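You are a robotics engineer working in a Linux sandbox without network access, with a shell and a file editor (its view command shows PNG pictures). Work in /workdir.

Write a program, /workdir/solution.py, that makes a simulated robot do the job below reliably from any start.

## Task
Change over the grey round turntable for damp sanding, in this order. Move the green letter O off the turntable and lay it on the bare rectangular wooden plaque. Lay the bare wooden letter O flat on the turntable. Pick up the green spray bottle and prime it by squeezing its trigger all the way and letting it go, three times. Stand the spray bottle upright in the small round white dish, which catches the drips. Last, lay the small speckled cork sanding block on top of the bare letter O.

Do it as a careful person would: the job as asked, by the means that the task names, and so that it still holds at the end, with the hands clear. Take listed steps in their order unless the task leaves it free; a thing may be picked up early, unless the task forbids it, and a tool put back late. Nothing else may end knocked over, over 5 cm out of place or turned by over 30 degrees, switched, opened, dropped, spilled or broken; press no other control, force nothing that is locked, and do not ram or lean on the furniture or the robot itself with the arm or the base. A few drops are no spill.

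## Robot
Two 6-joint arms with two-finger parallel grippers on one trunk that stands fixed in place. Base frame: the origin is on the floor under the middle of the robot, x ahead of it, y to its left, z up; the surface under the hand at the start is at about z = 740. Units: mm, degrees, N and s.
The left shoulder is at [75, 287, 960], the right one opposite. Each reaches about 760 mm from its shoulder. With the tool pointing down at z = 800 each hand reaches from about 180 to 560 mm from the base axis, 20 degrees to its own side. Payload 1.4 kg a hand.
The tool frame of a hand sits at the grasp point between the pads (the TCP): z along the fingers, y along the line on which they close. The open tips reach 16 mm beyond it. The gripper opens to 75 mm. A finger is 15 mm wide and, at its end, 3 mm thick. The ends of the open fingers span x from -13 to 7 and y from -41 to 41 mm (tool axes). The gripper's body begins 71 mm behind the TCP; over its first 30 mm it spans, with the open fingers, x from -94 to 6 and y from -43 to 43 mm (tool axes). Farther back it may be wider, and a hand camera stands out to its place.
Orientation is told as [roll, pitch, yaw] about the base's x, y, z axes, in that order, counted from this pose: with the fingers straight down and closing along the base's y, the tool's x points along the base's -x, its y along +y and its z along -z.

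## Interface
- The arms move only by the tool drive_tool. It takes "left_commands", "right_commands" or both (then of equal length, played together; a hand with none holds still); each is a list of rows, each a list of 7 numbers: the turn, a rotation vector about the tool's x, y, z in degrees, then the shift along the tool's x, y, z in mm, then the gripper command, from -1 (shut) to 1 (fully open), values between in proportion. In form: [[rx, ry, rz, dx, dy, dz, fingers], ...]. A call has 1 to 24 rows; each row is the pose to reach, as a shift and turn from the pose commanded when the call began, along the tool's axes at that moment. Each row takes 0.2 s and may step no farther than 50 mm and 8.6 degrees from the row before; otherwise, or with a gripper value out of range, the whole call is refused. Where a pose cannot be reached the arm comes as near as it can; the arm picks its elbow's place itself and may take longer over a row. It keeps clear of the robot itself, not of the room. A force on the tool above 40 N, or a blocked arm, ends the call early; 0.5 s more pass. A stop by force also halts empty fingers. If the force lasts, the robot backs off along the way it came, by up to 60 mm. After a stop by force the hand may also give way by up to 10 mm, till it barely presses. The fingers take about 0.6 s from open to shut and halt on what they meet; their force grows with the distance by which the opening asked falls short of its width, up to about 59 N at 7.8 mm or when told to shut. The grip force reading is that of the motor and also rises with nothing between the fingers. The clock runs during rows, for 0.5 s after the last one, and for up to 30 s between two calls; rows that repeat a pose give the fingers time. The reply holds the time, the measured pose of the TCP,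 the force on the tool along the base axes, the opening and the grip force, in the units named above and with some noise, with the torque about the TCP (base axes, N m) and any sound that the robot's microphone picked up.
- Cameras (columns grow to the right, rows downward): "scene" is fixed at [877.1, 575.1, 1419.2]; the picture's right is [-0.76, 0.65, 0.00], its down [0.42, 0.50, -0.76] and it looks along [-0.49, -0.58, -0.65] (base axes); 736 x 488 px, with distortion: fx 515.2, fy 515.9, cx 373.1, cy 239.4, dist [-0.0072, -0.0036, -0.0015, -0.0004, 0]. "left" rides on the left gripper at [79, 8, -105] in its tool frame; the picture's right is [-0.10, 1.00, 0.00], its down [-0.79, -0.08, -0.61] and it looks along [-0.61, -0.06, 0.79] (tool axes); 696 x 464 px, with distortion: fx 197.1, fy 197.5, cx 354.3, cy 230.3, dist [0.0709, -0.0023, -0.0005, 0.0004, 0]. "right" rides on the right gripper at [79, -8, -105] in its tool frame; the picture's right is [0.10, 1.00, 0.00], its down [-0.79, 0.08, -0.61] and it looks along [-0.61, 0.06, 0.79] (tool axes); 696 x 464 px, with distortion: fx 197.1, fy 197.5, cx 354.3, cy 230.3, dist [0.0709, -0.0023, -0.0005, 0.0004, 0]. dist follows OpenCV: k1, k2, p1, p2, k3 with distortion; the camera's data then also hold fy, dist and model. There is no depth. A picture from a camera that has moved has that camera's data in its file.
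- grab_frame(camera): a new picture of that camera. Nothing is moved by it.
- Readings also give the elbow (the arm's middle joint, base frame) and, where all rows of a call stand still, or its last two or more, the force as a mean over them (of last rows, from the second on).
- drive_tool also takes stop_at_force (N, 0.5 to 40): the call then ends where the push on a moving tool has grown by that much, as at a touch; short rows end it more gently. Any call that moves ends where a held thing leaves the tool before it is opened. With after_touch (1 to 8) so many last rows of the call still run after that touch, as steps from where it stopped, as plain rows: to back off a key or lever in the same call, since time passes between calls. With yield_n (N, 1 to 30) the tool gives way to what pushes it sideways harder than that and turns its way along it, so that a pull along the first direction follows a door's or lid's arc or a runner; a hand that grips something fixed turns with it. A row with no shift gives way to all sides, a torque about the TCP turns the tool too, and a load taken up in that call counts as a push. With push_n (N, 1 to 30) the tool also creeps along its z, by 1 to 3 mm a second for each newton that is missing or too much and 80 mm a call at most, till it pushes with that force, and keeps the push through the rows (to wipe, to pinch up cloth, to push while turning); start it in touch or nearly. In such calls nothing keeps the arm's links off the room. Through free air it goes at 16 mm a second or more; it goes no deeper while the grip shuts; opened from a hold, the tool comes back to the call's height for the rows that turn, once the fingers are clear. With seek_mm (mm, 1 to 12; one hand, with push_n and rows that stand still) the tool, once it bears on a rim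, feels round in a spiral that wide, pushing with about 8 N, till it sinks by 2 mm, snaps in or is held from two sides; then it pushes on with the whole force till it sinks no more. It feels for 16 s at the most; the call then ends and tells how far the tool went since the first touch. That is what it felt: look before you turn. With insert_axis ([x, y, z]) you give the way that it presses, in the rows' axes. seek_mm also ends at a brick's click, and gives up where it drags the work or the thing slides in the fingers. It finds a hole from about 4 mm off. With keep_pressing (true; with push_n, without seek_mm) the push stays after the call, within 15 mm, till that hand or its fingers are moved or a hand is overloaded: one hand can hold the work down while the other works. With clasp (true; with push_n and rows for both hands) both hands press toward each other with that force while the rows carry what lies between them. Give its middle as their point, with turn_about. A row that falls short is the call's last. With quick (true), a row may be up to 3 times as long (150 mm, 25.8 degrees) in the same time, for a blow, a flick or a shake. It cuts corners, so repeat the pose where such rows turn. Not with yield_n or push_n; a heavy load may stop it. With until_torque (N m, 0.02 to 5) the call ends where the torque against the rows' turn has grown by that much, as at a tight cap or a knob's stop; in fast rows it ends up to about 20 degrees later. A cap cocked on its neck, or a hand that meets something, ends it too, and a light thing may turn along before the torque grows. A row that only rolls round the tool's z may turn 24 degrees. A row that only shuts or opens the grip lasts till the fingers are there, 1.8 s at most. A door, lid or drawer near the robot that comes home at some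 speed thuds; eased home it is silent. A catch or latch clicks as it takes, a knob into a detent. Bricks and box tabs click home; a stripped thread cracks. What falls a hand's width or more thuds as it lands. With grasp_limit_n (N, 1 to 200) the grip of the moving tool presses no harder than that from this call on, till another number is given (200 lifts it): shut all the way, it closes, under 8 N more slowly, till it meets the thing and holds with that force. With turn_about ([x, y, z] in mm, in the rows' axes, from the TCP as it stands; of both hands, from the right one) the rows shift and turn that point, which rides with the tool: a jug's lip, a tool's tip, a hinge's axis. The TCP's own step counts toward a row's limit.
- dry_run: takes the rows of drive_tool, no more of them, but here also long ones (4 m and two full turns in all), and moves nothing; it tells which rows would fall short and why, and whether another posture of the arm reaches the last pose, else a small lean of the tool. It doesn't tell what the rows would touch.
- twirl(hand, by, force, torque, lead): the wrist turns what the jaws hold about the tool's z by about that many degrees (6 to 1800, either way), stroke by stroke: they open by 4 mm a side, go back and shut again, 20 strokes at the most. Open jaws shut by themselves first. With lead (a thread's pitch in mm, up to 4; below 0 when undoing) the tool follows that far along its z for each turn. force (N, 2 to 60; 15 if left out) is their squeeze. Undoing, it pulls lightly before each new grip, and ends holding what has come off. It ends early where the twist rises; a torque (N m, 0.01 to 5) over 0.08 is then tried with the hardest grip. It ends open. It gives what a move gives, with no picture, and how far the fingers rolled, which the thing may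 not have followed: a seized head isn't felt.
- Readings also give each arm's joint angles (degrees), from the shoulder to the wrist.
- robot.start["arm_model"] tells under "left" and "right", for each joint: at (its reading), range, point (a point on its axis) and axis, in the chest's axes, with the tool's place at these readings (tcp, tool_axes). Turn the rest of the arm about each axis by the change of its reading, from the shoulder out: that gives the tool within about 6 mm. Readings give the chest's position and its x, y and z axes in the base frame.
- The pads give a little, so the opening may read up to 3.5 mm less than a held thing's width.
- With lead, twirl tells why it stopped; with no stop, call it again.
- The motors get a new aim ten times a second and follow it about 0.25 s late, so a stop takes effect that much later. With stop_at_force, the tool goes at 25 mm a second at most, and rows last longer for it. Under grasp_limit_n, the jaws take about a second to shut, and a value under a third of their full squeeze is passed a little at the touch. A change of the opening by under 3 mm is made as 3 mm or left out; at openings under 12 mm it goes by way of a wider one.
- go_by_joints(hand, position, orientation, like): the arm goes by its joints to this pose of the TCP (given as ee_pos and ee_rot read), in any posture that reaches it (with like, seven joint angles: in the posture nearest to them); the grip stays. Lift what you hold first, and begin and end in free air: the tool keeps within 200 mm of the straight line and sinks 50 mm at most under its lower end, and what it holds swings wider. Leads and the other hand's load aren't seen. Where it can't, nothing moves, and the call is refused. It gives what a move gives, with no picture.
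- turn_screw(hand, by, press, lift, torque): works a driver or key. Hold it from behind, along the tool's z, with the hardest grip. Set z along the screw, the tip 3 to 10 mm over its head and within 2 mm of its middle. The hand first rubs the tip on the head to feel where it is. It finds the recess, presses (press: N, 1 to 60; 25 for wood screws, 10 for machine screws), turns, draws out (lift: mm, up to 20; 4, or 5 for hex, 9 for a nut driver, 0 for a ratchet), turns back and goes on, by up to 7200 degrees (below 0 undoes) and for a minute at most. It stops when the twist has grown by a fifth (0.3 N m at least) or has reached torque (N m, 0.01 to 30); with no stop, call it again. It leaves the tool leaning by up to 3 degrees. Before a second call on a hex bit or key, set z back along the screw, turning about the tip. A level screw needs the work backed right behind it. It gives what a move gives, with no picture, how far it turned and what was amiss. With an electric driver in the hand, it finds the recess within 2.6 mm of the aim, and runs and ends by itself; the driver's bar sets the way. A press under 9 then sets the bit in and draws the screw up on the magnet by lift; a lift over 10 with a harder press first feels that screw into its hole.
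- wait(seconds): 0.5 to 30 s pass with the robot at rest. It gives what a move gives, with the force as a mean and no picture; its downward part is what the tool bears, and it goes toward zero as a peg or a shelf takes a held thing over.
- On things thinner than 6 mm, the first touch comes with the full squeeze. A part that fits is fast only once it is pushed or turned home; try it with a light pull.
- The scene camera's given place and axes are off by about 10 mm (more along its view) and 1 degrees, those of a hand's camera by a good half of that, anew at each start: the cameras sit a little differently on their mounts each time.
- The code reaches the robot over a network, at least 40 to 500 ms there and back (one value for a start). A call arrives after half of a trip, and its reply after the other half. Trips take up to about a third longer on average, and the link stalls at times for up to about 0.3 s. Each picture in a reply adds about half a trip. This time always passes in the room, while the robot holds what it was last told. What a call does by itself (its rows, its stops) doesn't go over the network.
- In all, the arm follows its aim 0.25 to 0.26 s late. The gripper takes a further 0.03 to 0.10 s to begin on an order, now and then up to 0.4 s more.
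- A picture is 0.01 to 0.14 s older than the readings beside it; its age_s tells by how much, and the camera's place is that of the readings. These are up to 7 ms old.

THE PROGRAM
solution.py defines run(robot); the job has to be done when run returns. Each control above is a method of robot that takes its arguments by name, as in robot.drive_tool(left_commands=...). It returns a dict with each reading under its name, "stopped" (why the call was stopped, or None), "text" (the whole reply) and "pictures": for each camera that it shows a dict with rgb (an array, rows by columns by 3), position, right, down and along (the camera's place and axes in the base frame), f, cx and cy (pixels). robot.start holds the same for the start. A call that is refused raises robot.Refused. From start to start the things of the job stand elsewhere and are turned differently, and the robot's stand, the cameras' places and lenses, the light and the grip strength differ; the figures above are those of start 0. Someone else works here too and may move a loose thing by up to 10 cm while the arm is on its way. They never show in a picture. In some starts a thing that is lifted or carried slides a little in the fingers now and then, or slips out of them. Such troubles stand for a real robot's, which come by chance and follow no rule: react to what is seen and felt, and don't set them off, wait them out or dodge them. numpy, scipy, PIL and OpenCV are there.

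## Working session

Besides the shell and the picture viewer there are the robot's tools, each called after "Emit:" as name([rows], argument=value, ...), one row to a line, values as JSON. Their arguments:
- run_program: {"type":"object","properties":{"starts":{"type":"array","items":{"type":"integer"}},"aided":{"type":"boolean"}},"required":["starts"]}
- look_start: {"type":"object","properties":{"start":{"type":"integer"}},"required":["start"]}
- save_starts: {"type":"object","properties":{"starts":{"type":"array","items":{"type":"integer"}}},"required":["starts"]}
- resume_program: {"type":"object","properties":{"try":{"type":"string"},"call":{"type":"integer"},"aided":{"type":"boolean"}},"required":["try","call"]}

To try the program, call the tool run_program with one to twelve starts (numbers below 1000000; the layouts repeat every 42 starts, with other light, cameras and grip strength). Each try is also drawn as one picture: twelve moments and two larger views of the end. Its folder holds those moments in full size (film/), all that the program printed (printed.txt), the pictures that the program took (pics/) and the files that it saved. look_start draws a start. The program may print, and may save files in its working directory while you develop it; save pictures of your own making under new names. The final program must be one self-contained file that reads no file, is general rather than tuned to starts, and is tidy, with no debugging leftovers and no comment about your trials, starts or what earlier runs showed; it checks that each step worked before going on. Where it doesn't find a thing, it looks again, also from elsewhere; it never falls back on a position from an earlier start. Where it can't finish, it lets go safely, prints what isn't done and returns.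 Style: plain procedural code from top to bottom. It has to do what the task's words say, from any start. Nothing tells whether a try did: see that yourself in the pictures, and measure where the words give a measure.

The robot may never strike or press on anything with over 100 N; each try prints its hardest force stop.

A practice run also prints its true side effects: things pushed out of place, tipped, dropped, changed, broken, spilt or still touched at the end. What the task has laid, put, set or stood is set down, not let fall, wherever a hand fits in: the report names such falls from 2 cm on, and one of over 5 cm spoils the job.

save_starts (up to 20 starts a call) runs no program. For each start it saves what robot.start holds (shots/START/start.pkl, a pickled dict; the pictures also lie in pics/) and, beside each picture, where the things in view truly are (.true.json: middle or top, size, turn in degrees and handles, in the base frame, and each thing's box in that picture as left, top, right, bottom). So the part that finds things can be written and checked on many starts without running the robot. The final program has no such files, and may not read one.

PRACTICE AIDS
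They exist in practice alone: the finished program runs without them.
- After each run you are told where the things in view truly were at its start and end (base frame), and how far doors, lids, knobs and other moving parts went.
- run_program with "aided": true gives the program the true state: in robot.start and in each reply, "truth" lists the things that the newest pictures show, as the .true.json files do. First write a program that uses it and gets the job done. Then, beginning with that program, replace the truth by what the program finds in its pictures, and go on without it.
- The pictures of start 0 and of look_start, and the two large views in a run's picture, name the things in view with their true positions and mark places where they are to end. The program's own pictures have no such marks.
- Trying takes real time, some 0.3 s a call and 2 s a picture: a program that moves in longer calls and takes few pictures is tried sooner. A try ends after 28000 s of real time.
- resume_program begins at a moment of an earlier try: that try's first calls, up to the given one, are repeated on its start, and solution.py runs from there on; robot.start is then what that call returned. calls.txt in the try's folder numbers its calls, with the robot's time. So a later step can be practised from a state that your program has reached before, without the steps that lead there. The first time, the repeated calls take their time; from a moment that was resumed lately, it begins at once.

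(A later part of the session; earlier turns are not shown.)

View /tmp/a.png

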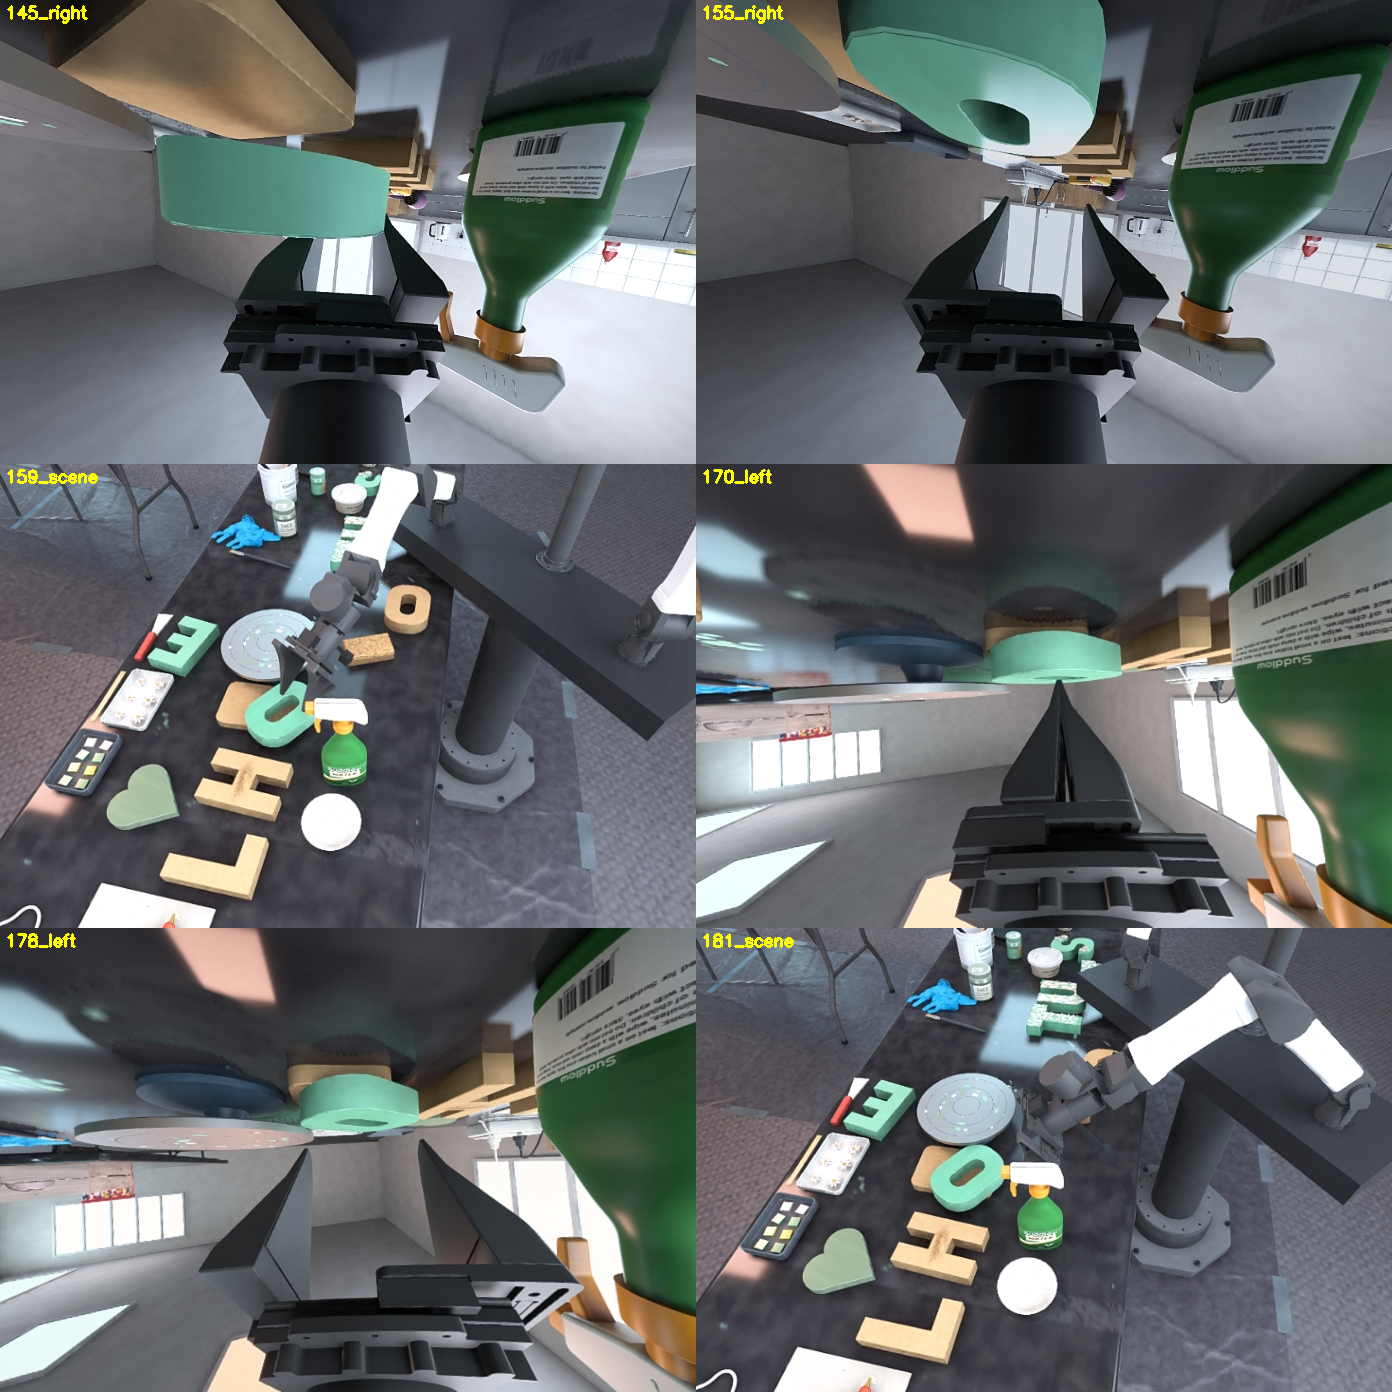

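Emit:
run_program(starts=[4081,4082,4083,4084,4085,4086,4087,4088,4089,4090,4091,4092])

```text
start 4081: the program ran to its end; ended at 492 s after 311 calls; force stops 0; side effects: none; picture: runs/070_start4081/film.png
truly, at the start (base frame, mm): ring letter middle [575.0, -247.0, 813.0], turned 127.0 degrees; bare plaque middle [665.0, -76.0, 749.0], turned 141.0 degrees; bare oh letter middle [389.0, -372.0, 755.0], turned -51.0 degrees; banding wheel top top [601.0, -233.0, 798.0], turned -135.0 degrees; water mister middle [389.0, 81.0, 852.0], turned -132.0 degrees; small spray bottle trigger middle [409.0, 104.0, 920.0], turned to -0.0 degrees (shut 0.0, open 20.0); mixing dish middle [563.0, 130.0, 754.0], turned 158.0 degrees; sanding block middle [446.0, -114.0, 755.0], turned -124.0 degrees; stencilled tee letter middle [222.0, -436.0, 755.0], turned -135.0 degrees; mosaic letter middle [135.0, -527.0, 755.0], turned -135.0 degrees; jar lid middle [319.0, -695.0, 819.0], turned 160.0 degrees; sage paint jar middle [319.0, -695.0, 782.0], turned 160.0 degrees; tub lid middle [81.0, -703.0, 789.0], turned 171.0 degrees; filler tub middle [81.0, -703.0, 765.0], turned 171.0 degrees; grey paintbrush middle [457.0, -603.0, 746.0], turned -57.0 degrees; stencilled serif letter middle [-57.0, -570.0, 755.0], turned -135.0 degrees
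truly, at the end (base frame, mm): ring letter middle [668.0, -66.0, 773.0], turned 81.0 degrees; bare plaque middle [665.0, -76.0, 749.0], turned 141.0 degrees; bare oh letter middle [599.0, -233.0, 813.0], turned -53.0 degrees; banding wheel top top [601.0, -233.0, 798.0], turned -137.0 degrees; water mister middle [570.0, 137.0, 862.0], turned -139.0 degrees; small spray bottle trigger middle [594.0, 157.0, 929.0], turned to -0.0 degrees (shut 0.0, open 20.0); mixing dish middle [564.0, 131.0, 754.0], turned 158.0 degrees; sanding block middle [600.0, -233.0, 844.0], turned -142.0 degrees; stencilled tee letter middle [222.0, -436.0, 755.0], turned -135.0 degrees; jar lid middle [319.0, -695.0, 819.0], turned 160.0 degrees; mosaic letter middle [135.0, -527.0, 755.0], turned -135.0 degrees; sage paint jar middle [319.0, -695.0, 782.0], turned 160.0 degrees; tub lid middle [81.0, -703.0, 789.0], turned 171.0 degrees; filler tub middle [81.0, -703.0, 765.0], turned 171.0 degrees; grey paintbrush middle [457.0, -603.0, 746.0], turned -57.0 degrees; crumpled glove middle [423.0, -719.0, 746.0]
truly, parts that move: small spray bottle trigger turns from 0 (shut) to 20 (open) degrees: -0 at the start, -0 to 20 on the way, -0 at the end; banding wheel head turns from 0 (shut) to 360 (open) degrees: -0 at the start, -1.8 to -0 on the way, -1.8 at the end
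Going on from the last command: it found no way there; nothing moved
The turntable is changed over.

start 4082: the program ran to its end; ended at 423 s after 239 calls; force stops 0; side effects: none; picture: runs/070_start4082/film.png
truly, at the start (base frame, mm): ring letter middle [666.0, -17.0, 813.0], turned 93.0 degrees; bare plaque middle [627.0, 164.0, 749.0], turned 172.0 degrees; bare oh letter middle [422.0, -186.0, 755.0], turned -10.0 degrees; banding wheel top top [640.0, 10.0, 798.0], turned -90.0 degrees; water mister middle [277.0, 10.0, 852.0], turned 52.0 degrees; small spray bottle trigger middle [258.0, -14.0, 920.0], turned to -0.0 degrees (shut 0.0, open 20.0); mixing dish middle [411.0, 385.0, 754.0], turned -104.0 degrees; sanding block middle [412.0, 95.0, 755.0], turned 21.0 degrees; banding wheel head middle [640.0, 10.0, 792.0], turned to 0.0 degrees (shut 0.0, open 360.0); bare aitch letter middle [590.0, 335.0, 755.0], turned -93.0 degrees; banding wheel middle [640.0, 10.0, 762.0], turned -90.0 degrees
truly, at the end (base frame, mm): ring letter middle [637.0, 184.0, 773.0], turned 86.0 degrees; bare plaque middle [629.0, 164.0, 749.0], turned 172.0 degrees; bare oh letter middle [638.0, 10.0, 813.0], turned -71.0 degrees; banding wheel top top [640.0, 10.0, 798.0], turned -84.0 degrees; water mister middle [420.0, 389.0, 861.0], turned -166.0 degrees; small spray bottle trigger middle [450.0, 398.0, 929.0], turned to -0.0 degrees (shut 0.0, open 20.0); mixing dish middle [411.0, 385.0, 754.0], turned -105.0 degrees; sanding block middle [649.0, 11.0, 844.0], turned 19.0 degrees; stencilled serif letter middle [413.0, -693.0, 755.0], turned -90.0 degrees; mosaic letter middle [518.0, -527.0, 755.0], turned -90.0 degrees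; stencilled tee letter middle [515.0, -401.0, 755.0], turned -90.0 degrees; bare ell letter middle [590.0, 479.0, 755.0], turned -90.0 degrees
truly, parts that move: small spray bottle trigger turns from 0 (shut) to 20 (open) degrees: -0 at the start, -0 to 20 on the way, -0 at the end; banding wheel head turns from 0 (shut) to 360 (open) degrees: 0 at the start, -0.1 to 6 on the way, 6 at the end; glue gun trigger turns from 0 (shut) to 22 (open) degrees: -0 at the start, -0 to -0 on the way, -0 at the end; glue gun switch slides from 0 (shut) to 16 (open) mm: 0 at the start, 0 to 0 on the way, 0 at the end
The turntable is changed over.

start 4083: the program ran to its end; ended at 522 s after 293 calls; force stops 0; side effects: none; picture: runs/070_start4083/film.png
truly, at the start (base frame, mm): ring letter middle [606.0, -143.0, 813.0], turned 112.0 degrees; bare plaque middle [664.0, -18.0, 749.0], turned -48.0 degrees; bare oh letter middle [429.0, -227.0, 755.0], turned -44.0 degrees; banding wheel top top [601.0, -163.0, 798.0], turned -135.0 degrees; water mister middle [559.0, 150.0, 852.0], turned 121.0 degrees; small spray bottle trigger middle [574.0, 123.0, 920.0], turned to -0.0 degrees (shut 0.0, open 20.0); mixing dish middle [649.0, 318.0, 754.0], turned -9.0 degrees; sanding block middle [331.0, -124.0, 755.0], turned -145.0 degrees; jar lid middle [319.0, -624.0, 819.0], turned 160.0 degrees; stencilled tee letter middle [222.0, -365.0, 755.0], turned -135.0 degrees; mosaic letter middle [135.0, -457.0, 755.0], turned -135.0 degrees; sage paint jar middle [319.0, -624.0, 782.0], turned 160.0 degrees; tub lid middle [81.0, -632.0, 789.0], turned 171.0 degrees; grey paintbrush middle [457.0, -532.0, 746.0], turned -57.0 degrees; filler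 tub middle [81.0, -632.0, 765.0], turned 171.0 degrees; crumpled glove middle [423.0, -648.0, 746.0]
truly, at the end (base frame, mm): ring letter middle [674.0, 2.0, 773.0], turned 53.0 degrees; bare plaque middle [664.0, -18.0, 749.0], turned -48.0 degrees; bare oh letter middle [602.0, -165.0, 813.0], turned -46.0 degrees; water mister middle [661.0, 317.0, 861.0], turned 178.0 degrees; small spray bottle trigger middle [693.0, 315.0, 928.0], turned to -0.0 degrees (shut 0.0, open 20.0); mixing dish middle [651.0, 319.0, 754.0], turned -9.0 degrees; sanding block middle [603.0, -165.0, 844.0], turned -135.0 degrees; jar lid middle [319.0, -624.0, 819.0], turned 160.0 degrees; sage paint jar middle [319.0, -624.0, 782.0], turned 160.0 degrees; mosaic letter middle [135.0, -457.0, 755.0], turned -135.0 degrees; stencilled tee letter middle [222.0, -365.0, 755.0], turned -135.0 degrees; tub lid middle [81.0, -632.0, 789.0], turned 171.0 degrees; filler tub middle [81.0, -632.0, 765.0], turned 171.0 degrees; black paintbrush middle [263.0, -789.0, 829.0], turned -174.0 degrees; grey paintbrush middle [457.0, -532.0, 746.0], turned -57.0 degrees; jar lid middle [114.0, -775.0, 805.0], turned -142.0 degrees
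truly, parts that move: small spray bottle trigger turns from 0 (shut) to 20 (open) degrees: -0 at the start, -0 to 20 on the way, -0 at the end; banding wheel head turns from 0 (shut) to 360 (open) degrees: -0 at the start, -1.5 to 0.2 on the way, -1.4 at the end
The turntable is changed over.

start 4084: the program ran to its end; ended at 497 s after 271 calls; force stops 0; side effects: none; picture: runs/070_start4084/film.png
truly, at the start (base frame, mm): ring letter middle [609.0, -135.0, 813.0], turned 57.0 degrees; bare plaque middle [716.0, -32.0, 749.0], turned 149.0 degrees; bare oh letter middle [284.0, -158.0, 755.0], turned 62.0 degrees; banding wheel top top [601.0, -163.0, 798.0], turned -135.0 degrees; water mister middle [474.0, 176.0, 852.0], turned 2.0 degrees; small spray bottle trigger middle [444.0, 175.0, 920.0], turned to -0.0 degrees (shut 0.0, open 20.0); mixing dish middle [631.0, 231.0, 754.0], turned -79.0 degrees; sanding block middle [445.0, 0.0, 755.0], turned 149.0 degrees; stencilled tee letter middle [222.0, -365.0, 755.0], turned -135.0 degrees; banding wheel head middle [601.0, -163.0, 792.0], turned to -0.0 degrees (shut 0.0, open 360.0); banding wheel middle [601.0, -163.0, 762.0], turned -135.0 degrees; mosaic letter middle [135.0, -457.0, 755.0], turned -135.0 degrees
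truly, at the end (base frame, mm): ring letter middle [706.0, -10.0, 773.0], turned 89.0 degrees; bare plaque middle [717.0, -33.0, 749.0], turned 149.0 degrees; bare oh letter middle [604.0, -163.0, 813.0], turned -144.0 degrees; water mister middle [623.0, 238.0, 861.0], turned 0.0 degrees; small spray bottle trigger middle [593.0, 244.0, 929.0], turned to -0.0 degrees (shut 0.0, open 20.0); mixing dish middle [631.0, 231.0, 754.0], turned -79.0 degrees; sanding block middle [606.0, -163.0, 844.0], turned 146.0 degrees; jar lid middle [319.0, -624.0, 819.0], turned 160.0 degrees; sage paint jar middle [319.0, -624.0, 782.0], turned 160.0 degrees; mosaic letter middle [135.0, -457.0, 755.0], turned -135.0 degrees; tub lid middle [81.0, -632.0, 789.0], turned 171.0 degrees; stencilled tee letter middle [222.0, -365.0, 755.0], turned -135.0 degrees; filler tub middle [81.0, -632.0, 765.0], turned 171.0 degrees; black paintbrush middle [263.0, -789.0, 829.0], turned -174.0 degrees; jar lid middle [114.0, -775.0, 805.0], turned -142.0 degrees; grey paintbrush middle [457.0, -532.0, 746.0], turned -57.0 degrees
truly, parts that move: small spray bottle trigger turns from 0 (shut) to 20 (open) degrees: -0 at the start, -0 to 20 on the way, -0 at the end; banding wheel head turns from 0 (shut) to 360 (open) degrees: -0 at the start, -4.8 to 0.2 on the way, -3.7 at the end
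The turntable is changed over.

start 4085: the program ran to its end; ended at 453 s after 273 calls; force stops 0; side effects: none; picture: runs/070_start4085/film.png
truly, at the start (base frame, mm): ring letter middle [574.0, -153.0, 813.0], turned 46.0 degrees; bare plaque middle [673.0, 10.0, 749.0], turned 115.0 degrees; bare oh letter middle [383.0, -136.0, 755.0], turned -147.0 degrees; banding wheel top top [601.0, -163.0, 798.0], turned -135.0 degrees; water mister middle [429.0, 80.0, 852.0], turned 77.0 degrees; small spray bottle trigger middle [422.0, 50.0, 920.0], turned to -0.0 degrees (shut 0.0, open 20.0); mixing dish middle [721.0, 262.0, 754.0], turned 127.0 degrees; sanding block middle [304.0, 13.0, 755.0], turned -91.0 degrees; jar lid middle [319.0, -624.0, 819.0], turned 160.0 degrees; stencilled tee letter middle [222.0, -365.0, 755.0], turned -135.0 degrees; mosaic letter middle [135.0, -457.0, 755.0], turned -135.0 degrees; sage paint jar middle [319.0, -624.0, 782.0], turned 160.0 degrees; tub lid middle [81.0, -632.0, 789.0], turned 171.0 degrees; grey paintbrush middle [457.0, -532.0, 746.0], turned -57.0 degrees; filler tub middle [81.0, -632.0, 765.0], turned 171.0 degrees; crumpled glove middle [423.0, -648.0, 746.0]
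truly, at the end (base frame, mm): ring letter middle [676.0, 16.0, 773.0], turned 26.0 degrees; bare plaque middle [673.0, 10.0, 749.0], turned 115.0 degrees; bare oh letter middle [601.0, -164.0, 813.0], turned -70.0 degrees; water mister middle [731.0, 262.0, 862.0], turned 168.0 degrees; small spray bottle trigger middle [761.0, 259.0, 929.0], turned to -0.0 degrees (shut 0.0, open 20.0); mixing dish middle [722.0, 262.0, 754.0], turned 127.0 degrees; sanding block middle [605.0, -164.0, 844.0], turned -162.0 degrees; jar lid middle [319.0, -624.0, 819.0], turned 160.0 degrees; sage paint jar middle [319.0, -624.0, 782.0], turned 160.0 degrees; mosaic letter middle [135.0, -457.0, 755.0], turned -135.0 degrees; stencilled tee letter middle [222.0, -365.0, 755.0], turned -135.0 degrees; tub lid middle [81.0, -632.0, 789.0], turned 171.0 degrees; filler tub middle [81.0, -632.0, 765.0], turned 171.0 degrees; black paintbrush middle [263.0, -789.0, 829.0], turned -174.0 degrees; grey paintbrush middle [457.0, -532.0, 746.0], turned -57.0 degrees; jar lid middle [114.0, -775.0, 805.0], turned -142.0 degrees
truly, parts that move: small spray bottle trigger turns from 0 (shut) to 20 (open) degrees: -0 at the start, -0 to 20 on the way, -0 at the end; banding wheel head turns from 0 (shut) to 360 (open) degrees: -0 at the start, -0 to 3.2 on the way, 3.2 at the end; glue gun trigger turns from 0 (shut) to 22 (open) degrees: -0 at the start, -0 to -0 on the way, -0 at the end; glue gun switch slides from 0 (shut) to 16 (open) mm: 0 at the start, 0 to 0 on the way, 0 at the end
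The turntable is changed over.

start 4086: the program ran to its end; ended at 380 s after 224 calls; force stops 0; side effects: none; picture: runs/070_start4086/film.png
truly, at the start (base frame, mm): ring letter middle [579.0, 363.0, 813.0], turned 22.0 degrees; bare plaque middle [560.0, 560.0, 749.0], turned 0.0 degrees; bare oh letter middle [399.0, 139.0, 755.0], turned 164.0 degrees; banding wheel top top [590.0, 360.0, 798.0], turned -90.0 degrees; water mister middle [266.0, 372.0, 853.0], turned -1.0 degrees; small spray bottle trigger middle [236.0, 378.0, 921.0], turned to -0.0 degrees (shut 0.0, open 20.0); mixing dish middle [379.0, 618.0, 754.0], turned 7.0 degrees; sanding block middle [396.0, 352.0, 755.0], turned -157.0 degrees; filler crumb middle [319.0, -298.0, 741.0], turned -90.0 degrees; stencilled serif letter middle [363.0, -343.0, 755.0], turned -90.0 degrees; mosaic letter middle [468.0, -177.0, 755.0], turned -90.0 degrees; daisy letter middle [488.0, -476.0, 758.0], turned -90.0 degrees; tub lid middle [554.0, -339.0, 789.0], turned -144.0 degrees; filler tub middle [554.0, -339.0, 765.0], turned -144.0 degrees; banding wheel head middle [590.0, 360.0, 792.0], turned to -0.0 degrees (shut 0.0, open 360.0); banding wheel middle [590.0, 360.0, 762.0], turned -90.0 degrees
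truly, at the end (base frame, mm): ring letter middle [562.0, 562.0, 773.0], turned 90.0 degrees; bare plaque middle [561.0, 560.0, 749.0], turned 0.0 degrees; bare oh letter middle [589.0, 362.0, 813.0], turned -91.0 degrees; water mister middle [369.0, 615.0, 861.0], turned 38.0 degrees; small spray bottle trigger middle [342.0, 598.0, 928.0], turned to -0.0 degrees (shut 0.0, open 20.0); mixing dish middle [380.0, 619.0, 754.0], turned 6.0 degrees; sanding block middle [596.0, 360.0, 844.0], turned 177.0 degrees; stencilled serif letter middle [363.0, -343.0, 755.0], turned -90.0 degrees; daisy letter middle [488.0, -476.0, 758.0], turned -90.0 degrees; flowered mug middle [561.0, -645.0, 791.0], turned -154.0 degrees; patterned dish middle [302.0, -814.0, 750.0], turned 166.0 degrees; tub lid middle [554.0, -339.0, 789.0], turned -144.0 degrees
truly, parts that move: small spray bottle trigger turns from 0 (shut) to 20 (open) degrees: -0 at the start, -0 to 20 on the way, -0 at the end; banding wheel head turns from 0 (shut) to 360 (open) degrees: -0 at the start, -0.1 to 2.4 on the way, 2.4 at the end
The turntable is changed over.

start 4087: the program ran to its end; ended at 454 s after 242 calls; force stops 0; side effects: none; picture: runs/070_start4087/film.png
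truly, at the start (base frame, mm): ring letter middle [588.0, 282.0, 813.0], turned -7.0 degrees; bare plaque middle [574.0, 492.0, 749.0], turned 180.0 degrees; bare oh letter middle [306.0, 106.0, 755.0], turned 45.0 degrees; banding wheel top top [590.0, 310.0, 798.0], turned -90.0 degrees; water mister middle [413.0, 486.0, 852.0], turned 38.0 degrees; small spray bottle trigger middle [389.0, 467.0, 920.0], turned to -0.0 degrees (shut 0.0, open 20.0); mixing dish middle [332.0, 622.0, 754.0], turned 44.0 degrees; sanding block middle [329.0, 291.0, 755.0], turned 163.0 degrees; stencilled serif letter middle [363.0, -393.0, 755.0], turned -90.0 degrees; mosaic letter middle [468.0, -227.0, 755.0], turned -90.0 degrees; filler crumb middle [319.0, -348.0, 741.0], turned -90.0 degrees; tub lid middle [554.0, -389.0, 789.0], turned -144.0 degrees; filler tub middle [554.0, -389.0, 765.0], turned -144.0 degrees; stencilled tee letter middle [465.0, -101.0, 755.0], turned -90.0 degrees; daisy letter middle [488.0, -526.0, 758.0], turned -90.0 degrees; filler crumb middle [386.0, -11.0, 741.0], turned 14.0 degrees
truly, at the end (base frame, mm): ring letter middle [578.0, 490.0, 773.0], turned 90.0 degrees; bare plaque middle [574.0, 492.0, 749.0], turned 179.0 degrees; bare oh letter middle [590.0, 311.0, 813.0], turned 95.0 degrees; water mister middle [323.0, 620.0, 862.0], turned 31.0 degrees; small spray bottle trigger middle [296.0, 606.0, 930.0], turned to -0.0 degrees (shut 0.0, open 20.0); mixing dish middle [331.0, 622.0, 754.0], turned 44.0 degrees; sanding block middle [593.0, 309.0, 844.0], turned -178.0 degrees; stencilled serif letter middle [363.0, -393.0, 755.0], turned -90.0 degrees; daisy letter middle [488.0, -526.0, 758.0], turned -90.0 degrees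; tub lid middle [554.0, -389.0, 789.0], turned -144.0 degrees; bare aitch letter middle [540.0, 635.0, 755.0], turned -93.0 degrees; filler tub middle [554.0, -389.0, 765.0], turned -144.0 degrees; flowered mug middle [561.0, -695.0, 791.0], turned -154.0 degrees
truly, parts that move: small spray bottle trigger turns from 0 (shut) to 20 (open) degrees: -0 at the start, -0 to 20 on the way, -0 at the end; banding wheel head turns from 0 (shut) to 360 (open) degrees: 0 at the start, 0 to 4.5 on the way, 4.5 at the end
The turntable is changed over.

start 4088: the program ran to its end; ended at 610 s after 346 calls; force stops 0; side effects: none; picture: runs/070_start4088/film.png
truly, at the start (base frame, mm): ring letter middle [637.0, -146.0, 813.0], turned 59.0 degrees; bare plaque middle [699.0, 43.0, 749.0], turned -32.0 degrees; bare oh letter middle [415.0, -235.0, 755.0], turned 140.0 degrees; banding wheel top top [636.0, -127.0, 798.0], turned -135.0 degrees; water mister middle [540.0, 228.0, 852.0], turned 123.0 degrees; small spray bottle trigger middle [557.0, 203.0, 920.0], turned to -0.0 degrees (shut 0.0, open 20.0); mixing dish middle [760.0, 279.0, 754.0], turned 133.0 degrees; sanding block middle [430.0, 30.0, 755.0], turned 59.0 degrees; jar lid middle [355.0, -589.0, 819.0], turned 160.0 degrees; mosaic letter middle [171.0, -421.0, 755.0], turned -135.0 degrees; stencilled tee letter middle [257.0, -329.0, 755.0], turned -135.0 degrees; sage paint jar middle [355.0, -589.0, 782.0], turned 160.0 degrees; tub lid middle [117.0, -596.0, 789.0], turned 171.0 degrees; black paintbrush middle [298.0, -753.0, 829.0], turned -174.0 degrees; grey paintbrush middle [492.0, -496.0, 746.0], turned -57.0 degrees; crumpled glove middle [458.0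, -613.0, 746.0]
truly, at the end (base frame, mm): ring letter middle [699.0, 44.0, 773.0], turned 82.0 degrees; bare plaque middle [700.0, 43.0, 749.0], turned -32.0 degrees; bare oh letter middle [637.0, -124.0, 813.0], turned 107.0 degrees; water mister middle [768.0, 279.0, 861.0], turned 179.0 degrees; small spray bottle trigger middle [800.0, 279.0, 929.0], turned to -0.0 degrees (shut 0.0, open 20.0); mixing dish middle [759.0, 279.0, 754.0], turned 134.0 degrees; sanding block middle [642.0, -122.0, 844.0], turned 21.0 degrees; jar lid middle [355.0, -589.0, 819.0], turned 160.0 degrees; tub lid middle [117.0, -596.0, 789.0], turned 171.0 degrees; sage paint jar middle [355.0, -589.0, 782.0], turned 160.0 degrees; mosaic letter middle [171.0, -421.0, 755.0], turned -135.0 degrees; black paintbrush middle [298.0, -753.0, 829.0], turned -174.0 degrees; stencilled tee letter middle [257.0, -329.0, 755.0], turned -135.0 degrees; jar lid middle [149.0, -739.0, 805.0], turned -142.0 degrees; bottle cap middle [208.0, -846.0, 934.0], turned -164.0 degrees; rinse tub middle [281.0, -764.0, 804.0], turned -167.0 degrees
truly, parts that move: small spray bottle trigger turns from 0 (shut) to 20 (open) degrees: -0 at the start, -0 to 20 on the way, -0 at the end; banding wheel head turns from 0 (shut) to 360 (open) degrees: 0 at the start, -11.4 to 0 on the way, -11.4 at the end; glue gun trigger turns from 0 (shut) to 22 (open) degrees: -0 at the start, -0 to -0 on the way, -0 at the end; glue gun switch slides from 0 (shut) to 16 (open) mm: 0 at the start, 0 to 0 on the way, 0 at the end
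Trouble: the green O slipped out of the right hand
Trouble: the bottle has to be held in another way
The turntable is changed over.

start 4089: the program ran to its end; ended at 537 s after 403 calls; force stops 0; side effects: none; picture: runs/070_start4089/film.png
truly, at the start (base frame, mm): ring letter middle [549.0, -184.0, 813.0], turned -163.0 degrees; bare plaque middle [675.0, -66.0, 749.0], turned 121.0 degrees; bare oh letter middle [238.0, -168.0, 755.0], turned 38.0 degrees; banding wheel top top [566.0, -198.0, 798.0], turned -135.0 degrees; water mister middle [416.0, -90.0, 852.0], turned 84.0 degrees; small spray bottle trigger middle [413.0, -121.0, 920.0], turned to -0.0 degrees (shut 0.0, open 20.0); mixing dish middle [609.0, 287.0, 754.0], turned 172.0 degrees; sanding block middle [321.0, 75.0, 755.0], turned -133.0 degrees; jar lid middle [284.0, -659.0, 819.0], turned 160.0 degrees; stencilled tee letter middle [187.0, -400.0, 755.0], turned -135.0 degrees; mosaic letter middle [100.0, -492.0, 755.0], turned -135.0 degrees; sage paint jar middle [284.0, -659.0, 782.0], turned 160.0 degrees; grey paintbrush middle [422.0, -567.0, 746.0], turned -57.0 degrees; tub lid middle [46.0, -667.0, 789.0], turned 171.0 degrees; filler tub middle [46.0, -667.0, 765.0], turned 171.0 degrees; crumpled glove middle [387.0, -684.0, 746.0]
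truly, at the end (base frame, mm): ring letter middle [679.0, -54.0, 773.0], turned -143.0 degrees; bare plaque middle [675.0, -67.0, 749.0], turned 121.0 degrees; bare oh letter middle [564.0, -199.0, 813.0], turned 88.0 degrees; banding wheel top top [566.0, -198.0, 798.0], turned -129.0 degrees; water mister middle [619.0, 282.0, 862.0], turned -176.0 degrees; small spray bottle trigger middle [649.0, 280.0, 930.0], turned to -0.0 degrees (shut 0.0, open 20.0); mixing dish middle [611.0, 287.0, 754.0], turned 172.0 degrees; sanding block middle [565.0, -200.0, 844.0], turned 178.0 degrees; jar lid middle [284.0, -659.0, 819.0], turned 160.0 degrees; stencilled tee letter middle [187.0, -400.0, 755.0], turned -135.0 degrees; sage paint jar middle [284.0, -659.0, 782.0], turned 160.0 degrees; mosaic letter middle [100.0, -492.0, 755.0], turned -135.0 degrees; tub lid middle [46.0, -667.0, 789.0], turned 171.0 degrees; grey paintbrush middle [422.0, -567.0, 746.0], turned -57.0 degrees; filler tub middle [46.0, -667.0, 765.0], turned 171.0 degrees; crumpled glove middle [387.0, -684.0, 746.0]
truly, parts that move: small spray bottle trigger turns from 0 (shut) to 20 (open) degrees: -0 at the start, -0 to 20 on the way, -0 at the end; banding wheel head turns from 0 (shut) to 360 (open) degrees: -0 at the start, -0 to 5.9 on the way, 5.9 at the end; glue gun trigger turns from 0 (shut) to 22 (open) degrees: -0 at the start, -0 to -0 on the way, -0 at the end
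Trouble: the bare O is not where it was
The turntable is changed over.

start 4090: the program ran to its end; ended at 450 s after 229 calls; force stops 0; side effects: none; picture: runs/070_start4090/film.png
truly, at the start (base frame, mm): ring letter middle [687.0, -8.0, 813.0], turned 15.0 degrees; bare plaque middle [604.0, 153.0, 749.0], turned -176.0 degrees; bare oh letter middle [601.0, -290.0, 755.0], turned -164.0 degrees; banding wheel top top [690.0, -40.0, 798.0], turned -90.0 degrees; water mister middle [348.0, -23.0, 852.0], turned 143.0 degrees; small spray bottle trigger middle [372.0, -42.0, 920.0], turned to -0.0 degrees (shut 0.0, open 20.0); mixing dish middle [467.0, 321.0, 754.0], turned -118.0 degrees; sanding block middle [366.0, -184.0, 755.0], turned 49.0 degrees
truly, at the end (base frame, mm): ring letter middle [613.0, 147.0, 773.0], turned 91.0 degrees; bare plaque middle [604.0, 153.0, 749.0], turned -176.0 degrees; bare oh letter middle [690.0, -41.0, 813.0], turned -94.0 degrees; banding wheel top top [690.0, -40.0, 798.0], turned -86.0 degrees; water mister middle [478.0, 324.0, 862.0], turned -168.0 degrees; small spray bottle trigger middle [508.0, 330.0, 930.0], turned to -0.0 degrees (shut 0.0, open 20.0); mixing dish middle [469.0, 322.0, 754.0], turned -118.0 degrees; sanding block middle [696.0, -40.0, 844.0], turned 21.0 degrees; stencilled serif letter middle [463.0, -743.0, 755.0], turned -90.0 degrees; mosaic letter middle [568.0, -577.0, 755.0], turned -90.0 degrees
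truly, parts that move: small spray bottle trigger turns from 0 (shut) to 20 (open) degrees: -0 at the start, -0 to 20 on the way, -0 at the end; banding wheel head turns from 0 (shut) to 360 (open) degrees: -0 at the start, -0 to 4 on the way, 4 at the end; glue gun trigger turns from 0 (shut) to 22 (open) degrees: -0 at the start, -0 to -0 on the way, -0 at the end
The turntable is changed over.

start 4091: the program ran to its end; ended at 473 s after 259 calls; force stops 0; side effects: none; picture: runs/070_start4091/film.png
truly, at the start (base frame, mm): ring letter middle [614.0, -175.0, 813.0], turned -104.0 degrees; bare plaque middle [678.0, 1.0, 749.0], turned -56.0 degrees; bare oh letter middle [312.0, -156.0, 755.0], turned 55.0 degrees; banding wheel top top [601.0, -163.0, 798.0], turned -135.0 degrees; water mister middle [431.0, 112.0, 852.0], turned 122.0 degrees; small spray bottle trigger middle [447.0, 86.0, 920.0], turned to -0.0 degrees (shut 0.0, open 20.0); mixing dish middle [598.0, 304.0, 754.0], turned -120.0 degrees; sanding block middle [332.0, 37.0, 755.0], turned -135.0 degrees; jar lid middle [319.0, -624.0, 819.0], turned 160.0 degrees; stencilled tee letter middle [222.0, -365.0, 755.0], turned -135.0 degrees; mosaic letter middle [135.0, -457.0, 755.0], turned -135.0 degrees; sage paint jar middle [319.0, -624.0, 782.0], turned 160.0 degrees; tub lid middle [81.0, -632.0, 789.0], turned 171.0 degrees; grey paintbrush middle [457.0, -532.0, 746.0], turned -57.0 degrees; filler tub middle [81.0, -632.0, 765.0], turned 171.0 degrees; crumpled glove middle [423.0, -648.0, 746.0]
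truly, at the end (base frame, mm): ring letter middle [679.0, 18.0, 773.0], turned -67.0 degrees; bare plaque middle [679.0, 1.0, 749.0], turned -56.0 degrees; bare oh letter middle [601.0, -163.0, 813.0], turned 113.0 degrees; banding wheel top top [601.0, -163.0, 798.0], turned -136.0 degrees; water mister middle [606.0, 301.0, 862.0], turned 165.0 degrees; small spray bottle trigger middle [636.0, 293.0, 930.0], turned to -0.0 degrees (shut 0.0, open 20.0); mixing dish middle [599.0, 304.0, 754.0], turned -120.0 degrees; sanding block middle [604.0, -160.0, 844.0], turned -156.0 degrees; jar lid middle [319.0, -624.0, 819.0], turned 160.0 degrees; sage paint jar middle [319.0, -624.0, 782.0], turned 160.0 degrees; mosaic letter middle [135.0, -457.0, 755.0], turned -135.0 degrees; stencilled tee letter middle [222.0, -365.0, 755.0], turned -135.0 degrees; tub lid middle [81.0, -632.0, 789.0], turned 171.0 degrees; filler tub middle [81.0, -632.0, 765.0], turned 171.0 degrees; black paintbrush middle [262.0, -789.0, 829.0], turned -174.0 degrees; grey paintbrush middle [457.0, -532.0, 746.0], turned -57.0 degrees
truly, parts that move: small spray bottle trigger turns from 0 (shut) to 20 (open) degrees: -0 at the start, -0 to 20 on the way, -0 at the end; banding wheel head turns from 0 (shut) to 360 (open) degrees: 0 at the start, -1.1 to 0 on the way, -1 at the end
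The turntable is changed over.

start 4092: the program ran to its end; ended at 444 s after 303 calls; force stops 0; side effects: none; picture: runs/070_start4092/film.png
truly, at the start (base frame, mm): ring letter middle [570.0, -164.0, 813.0], turned 52.0 degrees; bare plaque middle [689.0, 22.0, 749.0], turned -44.0 degrees; bare oh letter middle [283.0, -160.0, 755.0], turned -81.0 degrees; banding wheel top top [601.0, -163.0, 798.0], turned -135.0 degrees; water mister middle [494.0, 97.0, 852.0], turned -58.0 degrees; small spray bottle trigger middle [478.0, 123.0, 920.0], turned to -0.0 degrees (shut 0.0, open 20.0); mixing dish middle [655.0, 289.0, 754.0], turned 43.0 degrees; sanding block middle [406.0, 14.0, 755.0], turned 156.0 degrees; stencilled tee letter middle [222.0, -365.0, 755.0], turned -135.0 degrees; banding wheel head middle [601.0, -163.0, 792.0], turned to -0.0 degrees (shut 0.0, open 360.0); banding wheel middle [601.0, -163.0, 762.0], turned -135.0 degrees; mosaic letter middle [135.0, -457.0, 755.0], turned -135.0 degrees
truly, at the end (base frame, mm): ring letter middle [691.0, 21.0, 773.0], turned 120.0 degrees; bare plaque middle [690.0, 22.0, 749.0], turned -44.0 degrees; bare oh letter middle [600.0, -164.0, 813.0], turned 37.0 degrees; banding wheel top top [601.0, -163.0, 798.0], turned -134.0 degrees; water mister middle [648.0, 286.0, 862.0], turned -1.0 degrees; small spray bottle trigger middle [618.0, 283.0, 930.0], turned to -0.0 degrees (shut 0.0, open 20.0); mixing dish middle [656.0, 289.0, 754.0], turned 42.0 degrees; sanding block middle [599.0, -165.0, 844.0], turned 147.0 degrees; jar lid middle [319.0, -624.0, 819.0], turned 160.0 degrees; sage paint jar middle [319.0, -624.0, 782.0], turned 160.0 degrees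; mosaic letter middle [135.0, -457.0, 755.0], turned -135.0 degrees; tub lid middle [81.0, -632.0, 789.0], turned 171.0 degrees; stencilled tee letter middle [222.0, -365.0, 755.0], turned -135.0 degrees; filler tub middle [81.0, -632.0, 765.0], turned 171.0 degrees; black paintbrush middle [263.0, -789.0, 829.0], turned -174.0 degrees; grey paintbrush middle [457.0, -532.0, 746.0], turned -57.0 degrees
truly, parts that move: small spray bottle trigger turns from 0 (shut) to 20 (open) degrees: -0 at the start, -0 to 20 on the way, -0 at the end; banding wheel head turns from 0 (shut) to 360 (open) degrees: -0 at the start, -0.6 to 0.6 on the way, 0.6 at the end
The turntable is changed over.
```

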